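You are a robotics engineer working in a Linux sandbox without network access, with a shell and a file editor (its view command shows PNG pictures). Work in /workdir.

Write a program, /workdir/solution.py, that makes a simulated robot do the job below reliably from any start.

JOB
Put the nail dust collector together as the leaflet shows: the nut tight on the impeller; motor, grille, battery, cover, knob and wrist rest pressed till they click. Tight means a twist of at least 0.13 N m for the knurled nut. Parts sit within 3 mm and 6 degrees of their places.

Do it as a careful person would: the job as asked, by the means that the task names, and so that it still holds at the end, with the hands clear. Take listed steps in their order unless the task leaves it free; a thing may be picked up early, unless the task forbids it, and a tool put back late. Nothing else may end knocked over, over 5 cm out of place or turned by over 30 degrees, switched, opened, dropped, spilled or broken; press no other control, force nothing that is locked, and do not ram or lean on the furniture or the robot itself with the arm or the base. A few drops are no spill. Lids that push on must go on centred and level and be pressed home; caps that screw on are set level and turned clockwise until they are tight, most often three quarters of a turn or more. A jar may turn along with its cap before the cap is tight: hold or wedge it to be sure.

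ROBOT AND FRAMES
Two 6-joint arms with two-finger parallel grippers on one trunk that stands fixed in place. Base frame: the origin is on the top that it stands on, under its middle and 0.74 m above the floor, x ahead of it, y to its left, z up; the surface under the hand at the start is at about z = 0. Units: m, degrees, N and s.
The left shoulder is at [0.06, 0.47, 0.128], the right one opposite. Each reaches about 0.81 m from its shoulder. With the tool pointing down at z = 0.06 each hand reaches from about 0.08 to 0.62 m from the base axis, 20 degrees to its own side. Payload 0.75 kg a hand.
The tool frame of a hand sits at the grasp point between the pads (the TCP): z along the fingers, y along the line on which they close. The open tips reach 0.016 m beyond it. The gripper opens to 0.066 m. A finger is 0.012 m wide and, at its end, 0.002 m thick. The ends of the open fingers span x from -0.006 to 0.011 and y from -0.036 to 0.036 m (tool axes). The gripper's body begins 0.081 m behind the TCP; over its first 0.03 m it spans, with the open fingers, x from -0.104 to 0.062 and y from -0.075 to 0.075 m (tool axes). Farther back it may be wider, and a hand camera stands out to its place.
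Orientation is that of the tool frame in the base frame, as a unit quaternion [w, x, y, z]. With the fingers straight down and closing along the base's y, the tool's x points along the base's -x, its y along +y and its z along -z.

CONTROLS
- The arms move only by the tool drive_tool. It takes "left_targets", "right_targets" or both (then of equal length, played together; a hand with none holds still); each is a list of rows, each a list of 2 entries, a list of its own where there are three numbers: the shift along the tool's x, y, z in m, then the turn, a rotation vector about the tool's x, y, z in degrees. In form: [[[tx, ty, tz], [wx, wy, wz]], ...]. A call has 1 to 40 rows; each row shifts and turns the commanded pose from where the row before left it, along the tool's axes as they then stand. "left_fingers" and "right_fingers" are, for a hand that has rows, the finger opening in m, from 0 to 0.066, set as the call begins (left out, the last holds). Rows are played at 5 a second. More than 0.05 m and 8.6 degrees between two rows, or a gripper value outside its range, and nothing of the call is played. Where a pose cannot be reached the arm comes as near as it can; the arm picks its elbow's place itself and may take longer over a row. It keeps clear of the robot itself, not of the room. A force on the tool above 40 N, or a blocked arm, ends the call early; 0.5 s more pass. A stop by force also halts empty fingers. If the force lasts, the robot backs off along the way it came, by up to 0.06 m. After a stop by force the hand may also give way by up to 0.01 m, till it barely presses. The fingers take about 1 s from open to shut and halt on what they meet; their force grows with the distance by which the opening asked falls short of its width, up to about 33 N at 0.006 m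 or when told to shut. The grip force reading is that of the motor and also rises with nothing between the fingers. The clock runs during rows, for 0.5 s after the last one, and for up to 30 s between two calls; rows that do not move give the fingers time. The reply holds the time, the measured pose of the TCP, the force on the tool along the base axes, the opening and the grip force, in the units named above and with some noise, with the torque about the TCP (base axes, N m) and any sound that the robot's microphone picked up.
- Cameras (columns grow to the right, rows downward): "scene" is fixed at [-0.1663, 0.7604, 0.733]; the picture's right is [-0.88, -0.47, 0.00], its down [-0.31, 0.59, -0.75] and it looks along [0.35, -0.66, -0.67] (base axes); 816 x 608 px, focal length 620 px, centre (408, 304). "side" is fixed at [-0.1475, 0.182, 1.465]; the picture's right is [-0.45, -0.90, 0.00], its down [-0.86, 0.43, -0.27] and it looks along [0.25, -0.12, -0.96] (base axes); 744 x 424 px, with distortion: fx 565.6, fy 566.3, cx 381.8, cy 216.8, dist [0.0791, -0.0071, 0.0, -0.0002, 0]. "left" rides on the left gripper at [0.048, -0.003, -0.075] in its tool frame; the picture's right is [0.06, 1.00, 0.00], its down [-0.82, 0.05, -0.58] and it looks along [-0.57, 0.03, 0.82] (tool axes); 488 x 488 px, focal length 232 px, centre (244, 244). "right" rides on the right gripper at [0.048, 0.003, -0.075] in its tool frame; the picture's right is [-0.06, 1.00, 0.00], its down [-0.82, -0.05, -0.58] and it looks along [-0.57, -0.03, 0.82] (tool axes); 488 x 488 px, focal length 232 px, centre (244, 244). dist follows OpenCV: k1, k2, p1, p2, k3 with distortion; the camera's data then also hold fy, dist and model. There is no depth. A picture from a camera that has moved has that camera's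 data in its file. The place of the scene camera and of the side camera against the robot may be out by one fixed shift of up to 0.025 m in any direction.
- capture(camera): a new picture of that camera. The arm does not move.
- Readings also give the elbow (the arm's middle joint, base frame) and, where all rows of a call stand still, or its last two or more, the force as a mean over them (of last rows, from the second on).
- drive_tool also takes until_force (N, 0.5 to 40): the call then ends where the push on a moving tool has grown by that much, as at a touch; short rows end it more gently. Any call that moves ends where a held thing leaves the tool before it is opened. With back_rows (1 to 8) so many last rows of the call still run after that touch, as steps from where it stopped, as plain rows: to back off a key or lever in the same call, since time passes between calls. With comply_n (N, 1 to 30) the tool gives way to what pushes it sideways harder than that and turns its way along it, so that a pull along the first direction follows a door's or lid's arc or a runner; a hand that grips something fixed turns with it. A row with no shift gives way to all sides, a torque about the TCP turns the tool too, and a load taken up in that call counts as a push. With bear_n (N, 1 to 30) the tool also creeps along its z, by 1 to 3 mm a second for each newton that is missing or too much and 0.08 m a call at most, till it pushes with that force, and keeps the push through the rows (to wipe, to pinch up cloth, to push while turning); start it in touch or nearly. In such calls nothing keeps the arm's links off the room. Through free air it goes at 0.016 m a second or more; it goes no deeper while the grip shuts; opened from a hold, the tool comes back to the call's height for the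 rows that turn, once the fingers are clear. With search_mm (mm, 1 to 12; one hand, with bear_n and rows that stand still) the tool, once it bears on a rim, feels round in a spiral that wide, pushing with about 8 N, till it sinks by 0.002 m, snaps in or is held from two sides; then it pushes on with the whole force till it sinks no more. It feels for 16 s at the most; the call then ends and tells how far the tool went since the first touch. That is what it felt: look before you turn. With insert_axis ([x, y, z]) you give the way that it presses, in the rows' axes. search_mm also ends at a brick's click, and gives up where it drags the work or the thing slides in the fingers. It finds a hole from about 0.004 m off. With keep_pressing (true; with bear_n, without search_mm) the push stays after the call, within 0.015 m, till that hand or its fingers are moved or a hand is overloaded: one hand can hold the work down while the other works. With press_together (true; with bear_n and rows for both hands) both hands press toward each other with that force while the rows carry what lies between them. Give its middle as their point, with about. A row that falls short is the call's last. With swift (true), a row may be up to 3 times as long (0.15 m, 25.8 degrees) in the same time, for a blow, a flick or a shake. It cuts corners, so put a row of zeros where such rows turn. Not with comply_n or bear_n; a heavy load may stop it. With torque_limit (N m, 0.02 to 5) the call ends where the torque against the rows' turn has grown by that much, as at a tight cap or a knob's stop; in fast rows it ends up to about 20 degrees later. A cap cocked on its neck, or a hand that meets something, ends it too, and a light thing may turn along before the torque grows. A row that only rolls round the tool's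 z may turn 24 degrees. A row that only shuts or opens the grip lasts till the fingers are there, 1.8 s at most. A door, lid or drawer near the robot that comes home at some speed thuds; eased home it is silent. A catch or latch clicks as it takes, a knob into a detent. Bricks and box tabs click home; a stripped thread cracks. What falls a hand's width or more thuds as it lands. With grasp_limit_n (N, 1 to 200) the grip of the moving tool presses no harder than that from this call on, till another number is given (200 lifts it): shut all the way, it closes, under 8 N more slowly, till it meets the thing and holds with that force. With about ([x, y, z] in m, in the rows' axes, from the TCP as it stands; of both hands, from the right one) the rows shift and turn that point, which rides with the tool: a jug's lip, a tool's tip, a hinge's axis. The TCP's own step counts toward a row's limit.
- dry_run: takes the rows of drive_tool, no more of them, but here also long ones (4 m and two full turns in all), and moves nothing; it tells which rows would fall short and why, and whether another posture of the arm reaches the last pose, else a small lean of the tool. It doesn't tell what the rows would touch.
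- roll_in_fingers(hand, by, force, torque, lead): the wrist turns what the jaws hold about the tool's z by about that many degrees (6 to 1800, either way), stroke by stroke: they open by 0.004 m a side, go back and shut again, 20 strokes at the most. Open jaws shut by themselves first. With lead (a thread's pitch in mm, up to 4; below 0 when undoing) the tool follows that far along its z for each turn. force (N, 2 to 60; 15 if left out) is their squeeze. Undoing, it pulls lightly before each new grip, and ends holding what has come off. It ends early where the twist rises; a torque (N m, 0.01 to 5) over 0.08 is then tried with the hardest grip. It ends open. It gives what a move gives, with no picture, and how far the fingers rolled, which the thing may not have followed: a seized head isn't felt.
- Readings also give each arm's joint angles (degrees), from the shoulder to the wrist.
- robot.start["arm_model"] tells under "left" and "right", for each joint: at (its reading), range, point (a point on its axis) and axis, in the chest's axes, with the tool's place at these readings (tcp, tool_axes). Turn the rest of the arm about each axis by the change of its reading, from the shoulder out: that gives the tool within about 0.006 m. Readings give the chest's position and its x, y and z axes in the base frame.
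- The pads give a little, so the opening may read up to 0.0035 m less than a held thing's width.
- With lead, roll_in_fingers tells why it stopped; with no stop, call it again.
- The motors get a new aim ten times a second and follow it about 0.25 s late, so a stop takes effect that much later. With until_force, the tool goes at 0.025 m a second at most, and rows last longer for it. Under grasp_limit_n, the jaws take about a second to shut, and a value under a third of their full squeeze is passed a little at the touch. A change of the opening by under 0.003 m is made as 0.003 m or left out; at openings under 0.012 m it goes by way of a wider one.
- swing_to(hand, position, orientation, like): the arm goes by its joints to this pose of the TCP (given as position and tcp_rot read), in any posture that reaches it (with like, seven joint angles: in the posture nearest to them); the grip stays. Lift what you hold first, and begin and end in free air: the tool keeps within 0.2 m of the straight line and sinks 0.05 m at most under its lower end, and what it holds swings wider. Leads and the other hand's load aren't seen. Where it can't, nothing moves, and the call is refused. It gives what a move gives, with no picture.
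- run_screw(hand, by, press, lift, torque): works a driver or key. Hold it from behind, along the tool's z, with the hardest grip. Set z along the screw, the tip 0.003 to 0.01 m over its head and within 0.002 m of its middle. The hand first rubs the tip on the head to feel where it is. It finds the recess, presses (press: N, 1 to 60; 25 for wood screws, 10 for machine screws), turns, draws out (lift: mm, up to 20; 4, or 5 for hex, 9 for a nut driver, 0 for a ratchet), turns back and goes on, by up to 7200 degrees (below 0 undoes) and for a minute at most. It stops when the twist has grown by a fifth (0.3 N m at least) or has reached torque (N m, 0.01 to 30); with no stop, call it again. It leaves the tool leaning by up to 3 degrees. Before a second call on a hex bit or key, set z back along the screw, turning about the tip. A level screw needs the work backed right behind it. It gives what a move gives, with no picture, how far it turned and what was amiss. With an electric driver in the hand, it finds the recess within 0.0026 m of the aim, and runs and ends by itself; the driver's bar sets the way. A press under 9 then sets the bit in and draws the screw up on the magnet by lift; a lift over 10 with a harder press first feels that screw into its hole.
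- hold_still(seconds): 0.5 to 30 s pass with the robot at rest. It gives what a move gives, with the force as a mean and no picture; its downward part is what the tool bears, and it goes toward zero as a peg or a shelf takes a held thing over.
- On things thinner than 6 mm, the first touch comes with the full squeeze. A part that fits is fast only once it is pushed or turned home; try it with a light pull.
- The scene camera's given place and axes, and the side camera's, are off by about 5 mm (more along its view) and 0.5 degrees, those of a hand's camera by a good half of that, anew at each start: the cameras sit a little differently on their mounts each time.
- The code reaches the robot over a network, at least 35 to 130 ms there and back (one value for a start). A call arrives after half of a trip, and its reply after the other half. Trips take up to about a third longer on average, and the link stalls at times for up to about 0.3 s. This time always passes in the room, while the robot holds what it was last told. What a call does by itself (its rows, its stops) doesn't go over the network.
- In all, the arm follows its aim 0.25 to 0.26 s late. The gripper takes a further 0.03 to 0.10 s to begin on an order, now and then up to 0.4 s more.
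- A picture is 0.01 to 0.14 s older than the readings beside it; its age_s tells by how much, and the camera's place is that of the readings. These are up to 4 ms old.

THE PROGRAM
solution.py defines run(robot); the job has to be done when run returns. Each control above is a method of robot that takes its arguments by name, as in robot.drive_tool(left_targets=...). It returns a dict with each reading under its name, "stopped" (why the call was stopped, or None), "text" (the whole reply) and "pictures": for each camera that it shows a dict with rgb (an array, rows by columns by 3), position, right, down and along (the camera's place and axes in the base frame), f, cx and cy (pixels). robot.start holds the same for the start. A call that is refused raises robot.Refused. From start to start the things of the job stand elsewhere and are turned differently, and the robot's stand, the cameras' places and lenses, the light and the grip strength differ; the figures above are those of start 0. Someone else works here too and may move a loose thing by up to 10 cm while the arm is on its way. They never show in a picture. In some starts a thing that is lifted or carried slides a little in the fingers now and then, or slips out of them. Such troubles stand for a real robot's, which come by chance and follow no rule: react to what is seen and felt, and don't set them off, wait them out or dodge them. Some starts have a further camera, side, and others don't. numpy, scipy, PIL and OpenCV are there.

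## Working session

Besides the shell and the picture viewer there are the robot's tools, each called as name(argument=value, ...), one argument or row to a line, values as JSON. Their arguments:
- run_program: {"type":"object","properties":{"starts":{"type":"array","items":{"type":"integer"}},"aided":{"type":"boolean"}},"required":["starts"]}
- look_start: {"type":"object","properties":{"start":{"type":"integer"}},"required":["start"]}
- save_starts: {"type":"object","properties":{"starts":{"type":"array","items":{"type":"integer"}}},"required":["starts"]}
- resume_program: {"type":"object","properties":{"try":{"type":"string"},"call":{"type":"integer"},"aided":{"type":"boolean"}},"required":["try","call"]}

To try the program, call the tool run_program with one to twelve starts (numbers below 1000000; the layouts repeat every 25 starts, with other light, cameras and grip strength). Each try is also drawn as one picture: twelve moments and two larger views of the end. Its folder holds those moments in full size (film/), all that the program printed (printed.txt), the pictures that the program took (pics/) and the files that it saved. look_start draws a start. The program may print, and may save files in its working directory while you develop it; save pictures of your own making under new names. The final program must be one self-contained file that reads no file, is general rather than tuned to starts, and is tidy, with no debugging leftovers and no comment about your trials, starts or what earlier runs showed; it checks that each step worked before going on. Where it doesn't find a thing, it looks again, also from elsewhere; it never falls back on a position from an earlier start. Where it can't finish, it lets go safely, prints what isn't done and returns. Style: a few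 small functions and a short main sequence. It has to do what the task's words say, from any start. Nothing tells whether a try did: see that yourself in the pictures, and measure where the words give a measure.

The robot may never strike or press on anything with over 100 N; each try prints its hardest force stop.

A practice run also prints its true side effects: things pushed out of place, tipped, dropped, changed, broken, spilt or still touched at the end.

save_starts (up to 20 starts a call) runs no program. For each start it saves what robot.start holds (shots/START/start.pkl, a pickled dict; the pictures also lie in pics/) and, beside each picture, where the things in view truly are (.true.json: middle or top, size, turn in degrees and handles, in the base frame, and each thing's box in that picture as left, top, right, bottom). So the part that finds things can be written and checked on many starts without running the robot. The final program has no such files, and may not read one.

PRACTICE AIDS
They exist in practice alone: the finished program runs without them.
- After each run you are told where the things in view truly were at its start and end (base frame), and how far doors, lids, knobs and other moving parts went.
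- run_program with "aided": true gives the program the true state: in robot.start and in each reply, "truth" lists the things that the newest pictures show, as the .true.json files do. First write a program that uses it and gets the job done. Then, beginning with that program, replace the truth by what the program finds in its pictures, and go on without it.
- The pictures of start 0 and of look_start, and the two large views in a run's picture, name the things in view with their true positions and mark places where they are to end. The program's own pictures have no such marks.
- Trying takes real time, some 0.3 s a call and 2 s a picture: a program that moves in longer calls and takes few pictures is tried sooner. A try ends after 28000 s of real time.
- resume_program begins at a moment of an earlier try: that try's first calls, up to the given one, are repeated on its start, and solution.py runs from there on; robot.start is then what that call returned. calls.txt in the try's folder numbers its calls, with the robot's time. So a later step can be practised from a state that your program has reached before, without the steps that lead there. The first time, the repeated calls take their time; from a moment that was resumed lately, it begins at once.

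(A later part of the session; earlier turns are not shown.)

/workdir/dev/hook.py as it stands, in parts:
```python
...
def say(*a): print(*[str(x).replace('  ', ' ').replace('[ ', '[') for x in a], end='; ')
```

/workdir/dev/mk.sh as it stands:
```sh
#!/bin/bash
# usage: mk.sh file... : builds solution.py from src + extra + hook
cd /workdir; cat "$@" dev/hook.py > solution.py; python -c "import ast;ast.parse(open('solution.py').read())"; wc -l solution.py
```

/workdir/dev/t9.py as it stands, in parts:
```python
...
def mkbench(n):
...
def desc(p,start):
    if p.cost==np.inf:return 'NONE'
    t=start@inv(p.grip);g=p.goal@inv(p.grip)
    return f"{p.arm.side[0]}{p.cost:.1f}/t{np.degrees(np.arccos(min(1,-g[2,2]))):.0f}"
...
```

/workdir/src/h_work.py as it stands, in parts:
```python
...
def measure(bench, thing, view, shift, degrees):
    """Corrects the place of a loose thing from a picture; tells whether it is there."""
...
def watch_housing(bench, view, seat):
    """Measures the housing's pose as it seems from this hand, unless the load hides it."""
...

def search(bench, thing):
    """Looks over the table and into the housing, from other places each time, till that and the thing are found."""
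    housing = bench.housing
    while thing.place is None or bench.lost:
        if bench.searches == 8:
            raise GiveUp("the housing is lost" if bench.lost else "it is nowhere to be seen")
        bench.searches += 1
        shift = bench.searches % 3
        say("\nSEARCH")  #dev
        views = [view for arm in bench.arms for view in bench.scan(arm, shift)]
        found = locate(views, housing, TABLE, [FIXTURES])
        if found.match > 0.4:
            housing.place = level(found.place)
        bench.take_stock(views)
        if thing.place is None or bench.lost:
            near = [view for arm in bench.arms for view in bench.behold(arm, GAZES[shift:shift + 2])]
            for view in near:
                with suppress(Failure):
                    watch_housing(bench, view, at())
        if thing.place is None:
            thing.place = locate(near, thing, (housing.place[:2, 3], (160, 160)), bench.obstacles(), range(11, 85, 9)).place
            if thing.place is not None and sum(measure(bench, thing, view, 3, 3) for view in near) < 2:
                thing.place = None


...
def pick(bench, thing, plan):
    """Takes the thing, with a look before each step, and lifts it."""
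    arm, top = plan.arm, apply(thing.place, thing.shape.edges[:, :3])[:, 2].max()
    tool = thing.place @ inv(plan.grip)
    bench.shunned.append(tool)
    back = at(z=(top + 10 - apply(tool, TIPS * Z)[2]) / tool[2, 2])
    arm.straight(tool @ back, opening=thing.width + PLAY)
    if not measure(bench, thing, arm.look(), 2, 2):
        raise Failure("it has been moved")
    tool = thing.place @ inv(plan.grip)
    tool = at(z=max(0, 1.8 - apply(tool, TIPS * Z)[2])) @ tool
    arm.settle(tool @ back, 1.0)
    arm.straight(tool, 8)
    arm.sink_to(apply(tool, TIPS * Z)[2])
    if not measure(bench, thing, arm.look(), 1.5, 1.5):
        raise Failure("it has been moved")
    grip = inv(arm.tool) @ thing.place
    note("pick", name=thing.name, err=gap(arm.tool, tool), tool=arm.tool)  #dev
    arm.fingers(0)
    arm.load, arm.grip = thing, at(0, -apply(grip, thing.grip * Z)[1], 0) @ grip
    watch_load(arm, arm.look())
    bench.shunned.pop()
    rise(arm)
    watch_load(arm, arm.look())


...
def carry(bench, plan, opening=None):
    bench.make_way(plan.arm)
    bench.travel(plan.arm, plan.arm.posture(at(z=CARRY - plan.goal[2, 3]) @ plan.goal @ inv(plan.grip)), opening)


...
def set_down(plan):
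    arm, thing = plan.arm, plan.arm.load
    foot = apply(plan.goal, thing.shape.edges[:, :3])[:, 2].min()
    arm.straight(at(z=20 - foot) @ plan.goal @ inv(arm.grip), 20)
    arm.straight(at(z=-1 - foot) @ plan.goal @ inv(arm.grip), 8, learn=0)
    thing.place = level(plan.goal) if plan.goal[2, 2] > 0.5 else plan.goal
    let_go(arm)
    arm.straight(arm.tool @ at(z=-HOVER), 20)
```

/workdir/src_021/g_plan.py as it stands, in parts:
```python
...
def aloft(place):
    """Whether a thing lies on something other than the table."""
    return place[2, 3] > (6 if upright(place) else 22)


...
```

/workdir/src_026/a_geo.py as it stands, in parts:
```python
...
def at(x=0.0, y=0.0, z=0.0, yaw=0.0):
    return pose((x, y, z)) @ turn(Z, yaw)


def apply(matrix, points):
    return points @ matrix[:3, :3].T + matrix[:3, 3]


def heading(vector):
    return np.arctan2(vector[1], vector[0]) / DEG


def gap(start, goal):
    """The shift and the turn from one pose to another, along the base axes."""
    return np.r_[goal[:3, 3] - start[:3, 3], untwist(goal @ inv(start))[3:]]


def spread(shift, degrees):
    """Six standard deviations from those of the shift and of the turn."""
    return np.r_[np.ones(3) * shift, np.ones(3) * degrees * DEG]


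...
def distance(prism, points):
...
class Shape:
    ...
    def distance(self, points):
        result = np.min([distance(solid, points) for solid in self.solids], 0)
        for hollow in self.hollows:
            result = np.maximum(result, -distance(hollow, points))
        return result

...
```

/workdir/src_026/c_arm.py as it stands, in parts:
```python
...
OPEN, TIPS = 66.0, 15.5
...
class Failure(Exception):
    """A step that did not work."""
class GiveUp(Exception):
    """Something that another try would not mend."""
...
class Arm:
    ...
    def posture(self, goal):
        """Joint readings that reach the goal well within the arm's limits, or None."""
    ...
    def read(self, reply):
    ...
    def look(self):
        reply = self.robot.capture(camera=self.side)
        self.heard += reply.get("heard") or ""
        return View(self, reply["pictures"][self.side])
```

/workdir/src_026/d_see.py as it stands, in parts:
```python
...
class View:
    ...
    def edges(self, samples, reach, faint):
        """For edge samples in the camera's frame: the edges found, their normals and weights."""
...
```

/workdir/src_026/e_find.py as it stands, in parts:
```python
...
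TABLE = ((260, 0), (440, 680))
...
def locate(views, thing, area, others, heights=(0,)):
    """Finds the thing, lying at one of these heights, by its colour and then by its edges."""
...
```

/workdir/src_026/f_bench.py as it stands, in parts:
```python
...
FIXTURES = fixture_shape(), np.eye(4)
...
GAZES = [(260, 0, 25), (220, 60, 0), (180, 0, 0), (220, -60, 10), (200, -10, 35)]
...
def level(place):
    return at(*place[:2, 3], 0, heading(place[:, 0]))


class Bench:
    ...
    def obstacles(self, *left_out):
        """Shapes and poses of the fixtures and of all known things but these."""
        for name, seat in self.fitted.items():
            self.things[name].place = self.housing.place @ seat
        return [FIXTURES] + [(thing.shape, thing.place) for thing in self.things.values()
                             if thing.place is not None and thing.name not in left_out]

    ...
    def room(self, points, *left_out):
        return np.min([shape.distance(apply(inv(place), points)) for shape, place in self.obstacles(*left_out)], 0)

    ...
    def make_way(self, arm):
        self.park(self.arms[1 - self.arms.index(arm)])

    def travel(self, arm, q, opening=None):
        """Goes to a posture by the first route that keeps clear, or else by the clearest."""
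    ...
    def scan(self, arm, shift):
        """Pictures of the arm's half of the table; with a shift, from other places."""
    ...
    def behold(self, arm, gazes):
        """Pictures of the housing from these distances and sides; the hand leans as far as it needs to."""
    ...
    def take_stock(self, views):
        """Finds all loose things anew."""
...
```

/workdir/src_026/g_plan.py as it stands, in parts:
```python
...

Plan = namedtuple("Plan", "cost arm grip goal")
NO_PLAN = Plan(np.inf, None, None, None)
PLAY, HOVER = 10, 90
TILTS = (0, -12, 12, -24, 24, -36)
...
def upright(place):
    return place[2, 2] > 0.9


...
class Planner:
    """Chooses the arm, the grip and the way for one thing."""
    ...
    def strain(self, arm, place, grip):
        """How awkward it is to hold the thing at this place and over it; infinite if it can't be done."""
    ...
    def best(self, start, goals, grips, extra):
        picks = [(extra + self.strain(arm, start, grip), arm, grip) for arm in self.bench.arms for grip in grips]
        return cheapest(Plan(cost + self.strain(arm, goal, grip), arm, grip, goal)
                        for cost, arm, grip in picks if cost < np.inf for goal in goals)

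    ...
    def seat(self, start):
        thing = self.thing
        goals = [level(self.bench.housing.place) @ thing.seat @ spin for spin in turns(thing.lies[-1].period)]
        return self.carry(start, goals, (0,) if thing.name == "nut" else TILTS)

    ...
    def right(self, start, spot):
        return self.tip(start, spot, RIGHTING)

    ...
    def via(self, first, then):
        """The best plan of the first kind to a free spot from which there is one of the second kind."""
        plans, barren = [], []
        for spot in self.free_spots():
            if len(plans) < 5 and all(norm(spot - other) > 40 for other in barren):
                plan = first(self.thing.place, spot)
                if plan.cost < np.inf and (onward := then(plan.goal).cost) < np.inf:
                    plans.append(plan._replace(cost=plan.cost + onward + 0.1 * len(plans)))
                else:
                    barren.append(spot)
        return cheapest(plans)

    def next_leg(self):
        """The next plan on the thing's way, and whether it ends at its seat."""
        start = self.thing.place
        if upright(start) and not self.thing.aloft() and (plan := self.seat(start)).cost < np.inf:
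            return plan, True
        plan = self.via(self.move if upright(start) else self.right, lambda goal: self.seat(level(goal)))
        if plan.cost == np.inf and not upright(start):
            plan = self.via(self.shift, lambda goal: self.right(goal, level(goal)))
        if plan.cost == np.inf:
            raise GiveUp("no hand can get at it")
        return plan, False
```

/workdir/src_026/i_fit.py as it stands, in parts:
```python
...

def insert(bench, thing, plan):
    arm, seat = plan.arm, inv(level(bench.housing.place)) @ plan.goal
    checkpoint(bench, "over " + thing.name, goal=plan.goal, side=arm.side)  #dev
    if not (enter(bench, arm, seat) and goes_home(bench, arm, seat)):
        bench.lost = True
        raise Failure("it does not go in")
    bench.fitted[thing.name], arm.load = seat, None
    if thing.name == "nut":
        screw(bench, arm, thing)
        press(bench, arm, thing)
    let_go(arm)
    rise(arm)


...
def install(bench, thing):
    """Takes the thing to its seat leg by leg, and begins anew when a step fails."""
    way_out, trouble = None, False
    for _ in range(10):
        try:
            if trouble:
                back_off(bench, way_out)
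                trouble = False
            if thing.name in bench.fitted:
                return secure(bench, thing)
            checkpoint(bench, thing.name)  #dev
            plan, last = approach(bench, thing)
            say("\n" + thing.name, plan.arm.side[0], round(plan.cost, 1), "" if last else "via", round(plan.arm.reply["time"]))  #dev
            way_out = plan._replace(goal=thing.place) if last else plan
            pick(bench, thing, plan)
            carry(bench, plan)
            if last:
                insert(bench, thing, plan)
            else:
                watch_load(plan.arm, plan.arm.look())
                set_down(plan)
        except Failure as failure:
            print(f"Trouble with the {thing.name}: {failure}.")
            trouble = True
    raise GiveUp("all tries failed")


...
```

View /workdir/dev/m.png

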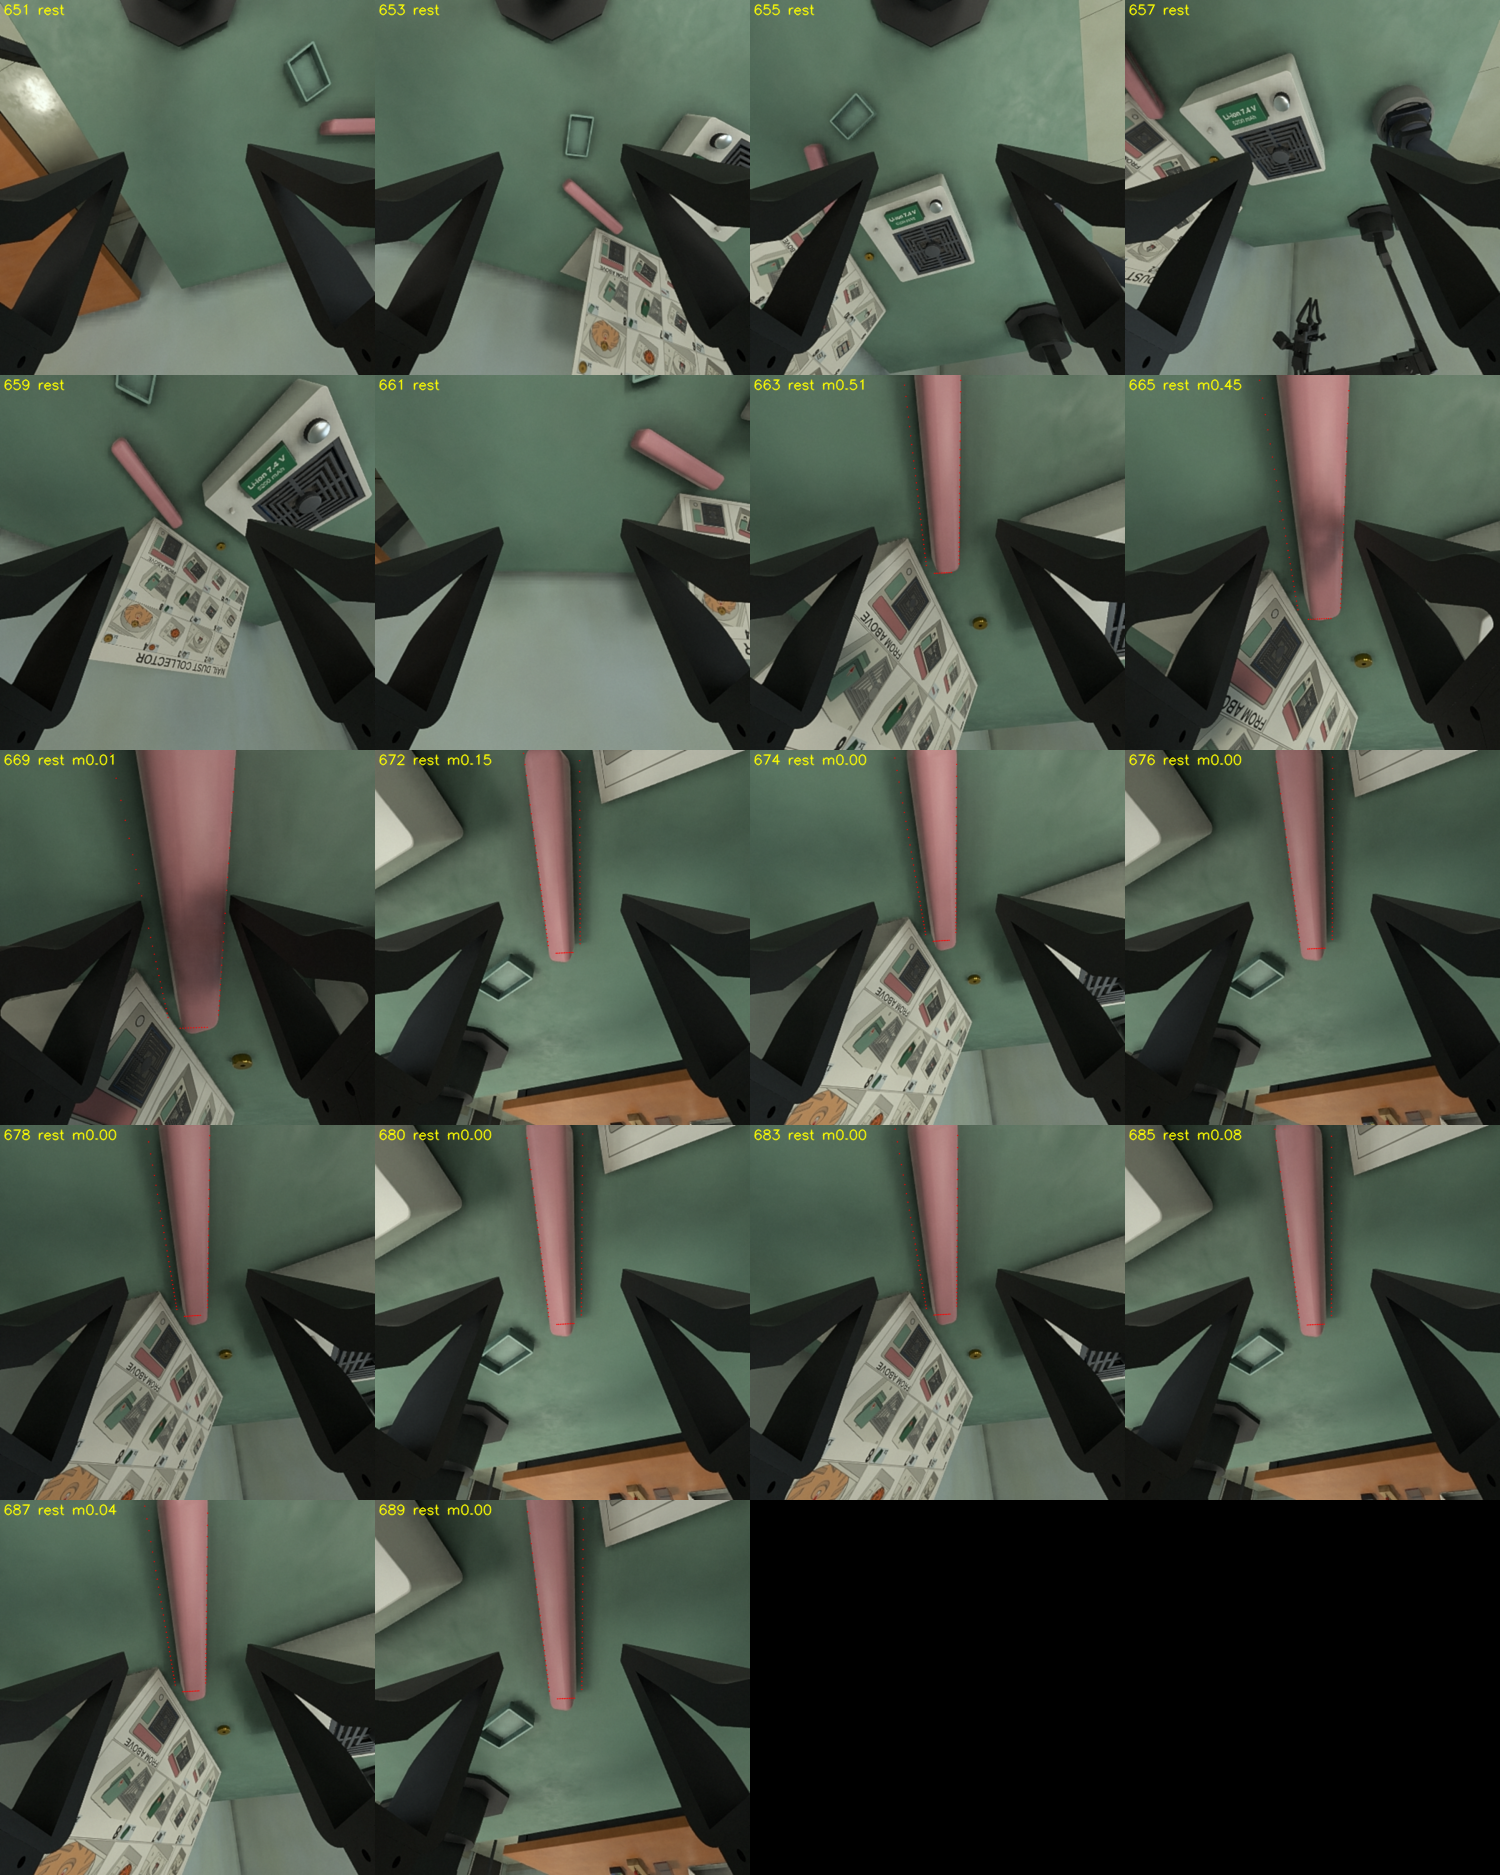

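```bash
cd /workdir && python - <<'E'
import re
def sub(p,a,b):
    s=open(p).read();assert s.count(a)==1,(p,a,s.count(a));open(p,'w').write(s.replace(a,b))
g='src/g_plan.py'
sub(g,'''Plan = namedtuple("Plan", "cost arm grip goal")
NO_PLAN = Plan(np.inf, None, None, None)
''','''Plan = namedtuple("Plan", "cost arm thing grip goal last", defaults=(None, None, None, None, False))
NO_PLAN = Plan(np.inf)
''')
sub(g,"Plan(cost + self.strain(arm, goal, grip), arm, grip, goal)","Plan(cost + self.strain(arm, goal, grip), arm, self.thing, grip, goal)")
sub(g,'''return self.carry(start, goals, (0,) if thing.name == "nut" else TILTS)''','''return self.carry(start, goals, (0,) if thing.name == "nut" else TILTS)._replace(last=True)''')
sub(g,'''                if plan.cost < np.inf and (onward := then(plan.goal).cost) < np.inf:''','''                if plan.arm and (onward := then(plan.goal).cost) < np.inf:''')
s=open(g).read();i=s.index('    def next_leg(self):')
s=s[:i]+'''    def aside(self):
        """A plan that takes the thing to a better place on the table."""
        start = self.thing.place
        plan = self.via(self.move if upright(start) else self.right, lambda goal: self.seat(level(goal)))
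        return plan if plan.arm or upright(start) else self.via(self.shift, lambda goal: self.right(goal, level(goal)))


def next_leg(bench, thing):
    """The next plan on the thing's way to its seat; while it is hemmed in, one that takes a neighbour away."""
    planner = Planner(bench, thing)
    if upright(thing.place) and not thing.aloft() and (plan := planner.seat(thing.place)).arm:
        return plan
    loose = [part for part in bench.things.values() if part.width and part.place is not None and part.name not in bench.fitted]
    for part in sorted(loose, key=lambda part: part.shape.distance(apply(inv(part.place), thing.place[:3, 3])))[:3]:
        if (plan := Planner(bench, part).aside()).arm:
            return plan
    raise GiveUp("no hand can get at it")
'''
open(g,'w').write(s)
h='src/h_work.py'
s=open(h).read();i=s.index('def search(');j=s.index('    tool = thing.place @ inv(plan.grip)\n    bench.shunned')
s=s[:i]+'''def look_on_housing(bench, thing, gazes):
    """Looks for a missing thing on the housing and in it, and checks the housing's place."""
    views = [view for arm in bench.arms for view in bench.behold(arm, gazes)]
    if thing.place is None:
        area = bench.housing.place[:2, 3], (160, 160)
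        thing.place = locate(views, thing, area, bench.obstacles(), range(11, 85, 9)).place
        if thing.place is not None and sum(measure(bench, thing, view, 3, 3) for view in views) < 2:
            thing.place = None
    for view in views:
        with suppress(Failure):
            watch_housing(bench, view, at())


def search(bench, thing):
    """Looks over the table and into the housing, from other places each time, till that and the thing are found."""
    while thing.place is None or bench.lost:
        if bench.searches == 8:
            raise GiveUp("the housing is lost" if bench.lost else "it is nowhere to be seen")
        bench.searches += 1
        shift = bench.searches % 3
        say("\\nSEARCH")  #dev
        views = [view for arm in bench.arms for view in bench.scan(arm, shift)]
        if bench.lost and (found := locate(views, bench.housing, TABLE, [FIXTURES])).match > 0.4:
            bench.housing.place = level(found.place)
        bench.take_stock(views)
        if thing.place is None or bench.lost:
            look_on_housing(bench, thing, GAZES[shift:shift + 2])


def approach(bench, wanted):
    """Brings a hand over the wanted thing, or over one that is in its way; gives the plan for that."""
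    for _ in range(5):
        search(bench, wanted)
        plan = next_leg(bench, wanted)
        thing, planned = plan.thing, plan.thing.place
        bench.make_way(plan.arm)
        bench.travel(plan.arm, plan.arm.posture(thing.place @ inv(plan.grip) @ at(z=-HOVER)), OPEN)
        view = plan.arm.look()
        if not measure(bench, thing, view, 4, 4):
            found = locate([view], thing, (thing.place[:2, 3], (140, 140)), bench.obstacles(thing.name))
            thing.place = found.place if found.sure > 0.12 else None
        elif norm(gap(planned, thing.place) / spread(9, 9)) < 1:
            return plan
    raise Failure("it does not stay where it is seen")


def pick(bench, plan):
    """Takes the thing, with a look before each step, and lifts it."""
    arm, thing = plan.arm, plan.thing
    top = apply(thing.place, thing.shape.edges[:, :3])[:, 2].max()
'''+s[j:]
open(h,'w').write(s)
sub(h,"    arm, thing = plan.arm, plan.arm.load\n","    arm, thing = plan.arm, plan.thing\n")
f='src/i_fit.py'
sub(f,"def insert(bench, thing, plan):\n    arm, seat = plan.arm, inv(","def insert(bench, plan):\n    arm, thing, seat = plan.arm, plan.thing, inv(")
sub(f,'''            plan, last = approach(bench, thing)
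            say("\\n" + thing.name, plan.arm.side[0], round(plan.cost, 1), "" if last else "via", round(plan.arm.reply["time"]))  #dev
            way_out = plan._replace(goal=thing.place) if last else plan
            pick(bench, thing, plan)
            carry(bench, plan)
            if last:
                insert(bench, thing, plan)
''','''            plan = approach(bench, thing)
            say("\\n" + plan.thing.name, plan.arm.side[0], round(plan.cost, 1), "" if plan.last else "via", round(plan.arm.reply["time"]))  #dev
            way_out = plan._replace(goal=thing.place) if plan.last else plan
            pick(bench, plan)
            carry(bench, plan)
            if plan.last:
                insert(bench, plan)
''')
E
cat dev/t9.py
```

```text
exec(open('/workdir/dev/off.py').read())
def mkbench(n):
    r=Stub();r.start=pickle.load(open(f'/workdir/shots/{n}/start.pkl','rb'));b=Bench(r);T=truth(n)
    for k,t in b.things.items():
        c,yaw=T[k]
        if k=='housing':t.place=at(c[0],c[1],0,yaw+90)
        elif k=='leaflet':t.place=at(c[0],c[1],0,yaw+90)@at(-96)
        elif k=='motor':t.place=at(c[0],c[1],0,yaw+MY)@at(-8)@t.lies[0].poses[POSE]
        elif k in('battery','cover'):t.place=at(c[0],c[1],0,yaw+90)
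        else:t.place=at(c[0],c[1],0,yaw)
    return b
MY=0;POSE=int(os.environ.get("POSE",0))
def desc(p,start):
    if p.cost==np.inf:return 'NONE'
    t=start@inv(p.grip);g=p.goal@inv(p.grip)
    return f"{p.arm.side[0]}{p.cost:.1f}/t{np.degrees(np.arccos(min(1,-g[2,2]))):.0f}"
if __name__=='__main__':
  for n in map(int,sys.argv[1:]):
    b=mkbench(n);out=[];t0=time.time()
    for name in 'motor impeller nut filter grille battery cover knob rest'.split():
        t=b.things[name];s=name[:3]+':'
        for k in range(3):
            try:p,fin=Planner(b,t).next_leg()
            except GiveUp:s+='NONE';break
            s+=desc(p,t.place)
            if fin:break
            s+=f'>({p.goal[0,3]:.0f},{p.goal[1,3]:.0f})';t.place=level(p.goal) if p.goal[2,2]>.5 else p.goal
        out.append(s);b.fitted[name]=t.seat
    print(n,' '.join(out),f'{time.time()-t0:.0f}s',flush=True)
```

```bash
cd /workdir && python - <<'E'
g='src/g_plan.py'
s=open(g).read();i=s.index('def next_leg(bench, thing):')
s=s[:i]+'''def next_leg(bench, thing):
    """The next plan on the thing's way to its seat; while it is hemmed in, one that takes a neighbour away."""
    planner = Planner(bench, thing)
    plan = planner.seat(thing.place) if upright(thing.place) and not thing.aloft() else NO_PLAN
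    if plan.arm or (plan := planner.aside()).arm:
        return plan
    gaps = {name: part.shape.distance(apply(inv(part.place), thing.place[:3, 3])) for name, part in bench.things.items()
            if part.width and part.place is not None and part is not thing and name not in bench.fitted}
    for name in sorted(gaps, key=gaps.get):
        if gaps[name] < 90 and (plan := Planner(bench, bench.things[name]).aside()).arm:
            return plan
    raise GiveUp("no hand can get at it")
'''
open(g,'w').write(s)
for p in('dev/t9.py','dev/t85.py'):
    s=open(p).read();s=s.replace("p,fin=Planner(b,t).next_leg()","p=next_leg(b,t);fin=p.last");s=s.replace("t.place=level(p.goal) if p.goal[2,2]>.5 else p.goal","p.thing.place=level(p.goal) if p.goal[2,2]>.5 else p.goal").replace("range(3)","range(5)")
    s=s.replace('''return f"{p.arm.side[0]}''','''return f"{p.thing.name[:3]}-{p.arm.side[0]}''');open(p,'w').write(s)
E
cat > dev/t89.py <<'E'
exec(open('/workdir/dev/t9.py').read().split("if __name__")[0])
rng=np.random.default_rng(int(sys.argv[1]))
O='motor impeller nut filter grille battery cover knob rest'.split()
def plan(b,t):
    s=''
    for k in range(6):
        try:p=next_leg(b,t)
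        except GiveUp:return s+'NONE'
        s+=desc(p,p.thing.place)
        if p.last:break
        s+='>';p.thing.place=level(p.goal) if p.goal[2,2]>.5 else p.goal
    return s
for i in range(int(sys.argv[2])):
    n=rng.integers(25);b=mkbench(n);k=rng.choice([0,0,0,2,5,6,7]);t=b.things[O[k]];o=b.things[O[rng.integers(k+1,9)]]
    for m in O[:k]:b.fitted[m]=b.things[m].seat
    while True:
        P=at(*(o.place[:2,3]+rng.uniform(-100,100,2)),0,rng.uniform(0,360))@t.lies[0].poses[0]
        g=b.room(apply(P,t.shape.edges[:,:3]),t.name).min()
        if 0<g<4 and b.room(P[None,:3,3]+5*Z,t.name).min()>5:break
    t.place=P;t0=time.time();s=plan(b,t)
    print(n,t.name,'by',o.name,P[:2,3].round(),round(heading(P[:,0])),'gap %.0f'%g,s,'%.0fs'%(time.time()-t0),flush=True)
E
(OMP_NUM_THREADS=1 OPENBLAS_NUM_THREADS=1 timeout 500 python dev/t89.py 1 14 > dev/pa.txt 2>&1 &  OMP_NUM_THREADS=1 OPENBLAS_NUM_THREADS=1 timeout 500 python dev/t89.py 2 14 > dev/pb.txt 2>&1; wait); cat dev/pa.txt dev/pb.txt
```

```text
11 nut by knob [318. -62.] 77 gap 2 nut-r6.7/t24>nut-r2.3/t0 6s
23 motor by nut [-118.   42.] -174 gap 2 mot-r10.8/t20>mot-r9.3/t37>mot-r6.1/t24 15s
4 nut by cover [ 195. -161.] -169 gap 4 nut-r2.9/t0 0s
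24 cover by rest [ 297. -355.] 69 gap 0 cov-r0.4/t0 0s
15 nut by grille [427. 382.] 151 gap 1 nut-l2.5/t0>nut-r2.3/t0 8s
11 battery by cover [ 257. -323.] -149 gap 2 bat-r0.4/t0 0s
3 motor by nut [451.  50.] -1 gap 3 mot-l15.2/t50>mot-l5.1/t12 12s
1 motor by impeller [351. 150.] 16 gap 0 mot-l9.2/t35>mot-l4.5/t0 12s
1 motor by rest [ 436. -311.] -69 gap 0 res-r2.0/t0>mot-r7.6/t35>mot-r4.4/t0 14s
3 nut by cover [ 300. -202.] 119 gap 3 nut-r2.8/t0>nut-l2.4/t0 5s
15 battery by cover [ 492. -236.] -35 gap 1 bat-r1.1/t0 0s
18 motor by cover [ 237. -469.] -103 gap 0 cov-r1.9/t0>mot-r7.6/t35>mot-r4.4/t0 11s
8 motor by filter [268. 388.] -99 gap 2 mot-l8.1/t50>mot-l4.4/t0 15s
1 motor by nut [408.  21.] 146 gap 2 nut-l5.2/t12>nut-l3.2/t0>NONE 7s
20 motor by impeller [364. 137.] 153 gap 1 mot-l9.0/t50>mot-l4.5/t0 11s
7 motor by grille [354. 254.] 168 gap 2 mot-l8.2/t50>mot-l5.3/t12 10s
3 knob by rest [ 499. -159.] 55 gap 3 kno-r1.1/t12 1s
23 motor by filter [ 55. 263.] -83 gap 1 fil-l0.0/t0>mot-l14.6/t50>mot-l4.5/t0 14s
14 motor by cover [ 289. -213.] 97 gap 2 mot-r9.3/t37>mot-r6.1/t24 9s
12 battery by rest [ 166. -181.] 102 gap 1 bat-r0.3/t0 0s
21 nut by knob [56. 30.] 111 gap 2 nut-l11.0/t24>nut-l2.8/t0 7s
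9 cover by rest [ 445. -392.] -20 gap 4 cov-r0.3/t0 0s
15 cover by knob [ 296. -266.] -10 gap 3 cov-r3.8/t24 0s
20 motor by impeller [261. 131.] 95 gap 3 mot-l8.6/t50>mot-l4.5/t0 12s
10 nut by battery [ 430. -425.] -56 gap 3 nut-r3.0/t0 0s
13 knob by rest [329. -36.] 86 gap 3 kno-r6.1/t12 2s
19 knob by rest [ 484. -496.] 20 gap 3 kno-r0.5/t0 0s
9 knob by rest [ 419. -336.] -83 gap 0 kno-r0.1/t0 0s
```

```bash
cd /workdir && dev/mk.sh src/[a-i]*.py && python dev/names.py solution.py | grep -v "unused local" | head
```

```text
1589 solution.py
unused globals ['os']
unused methods ['__getattr__']
long lines [1526, 1583, 1584, 1586, 1587]
```

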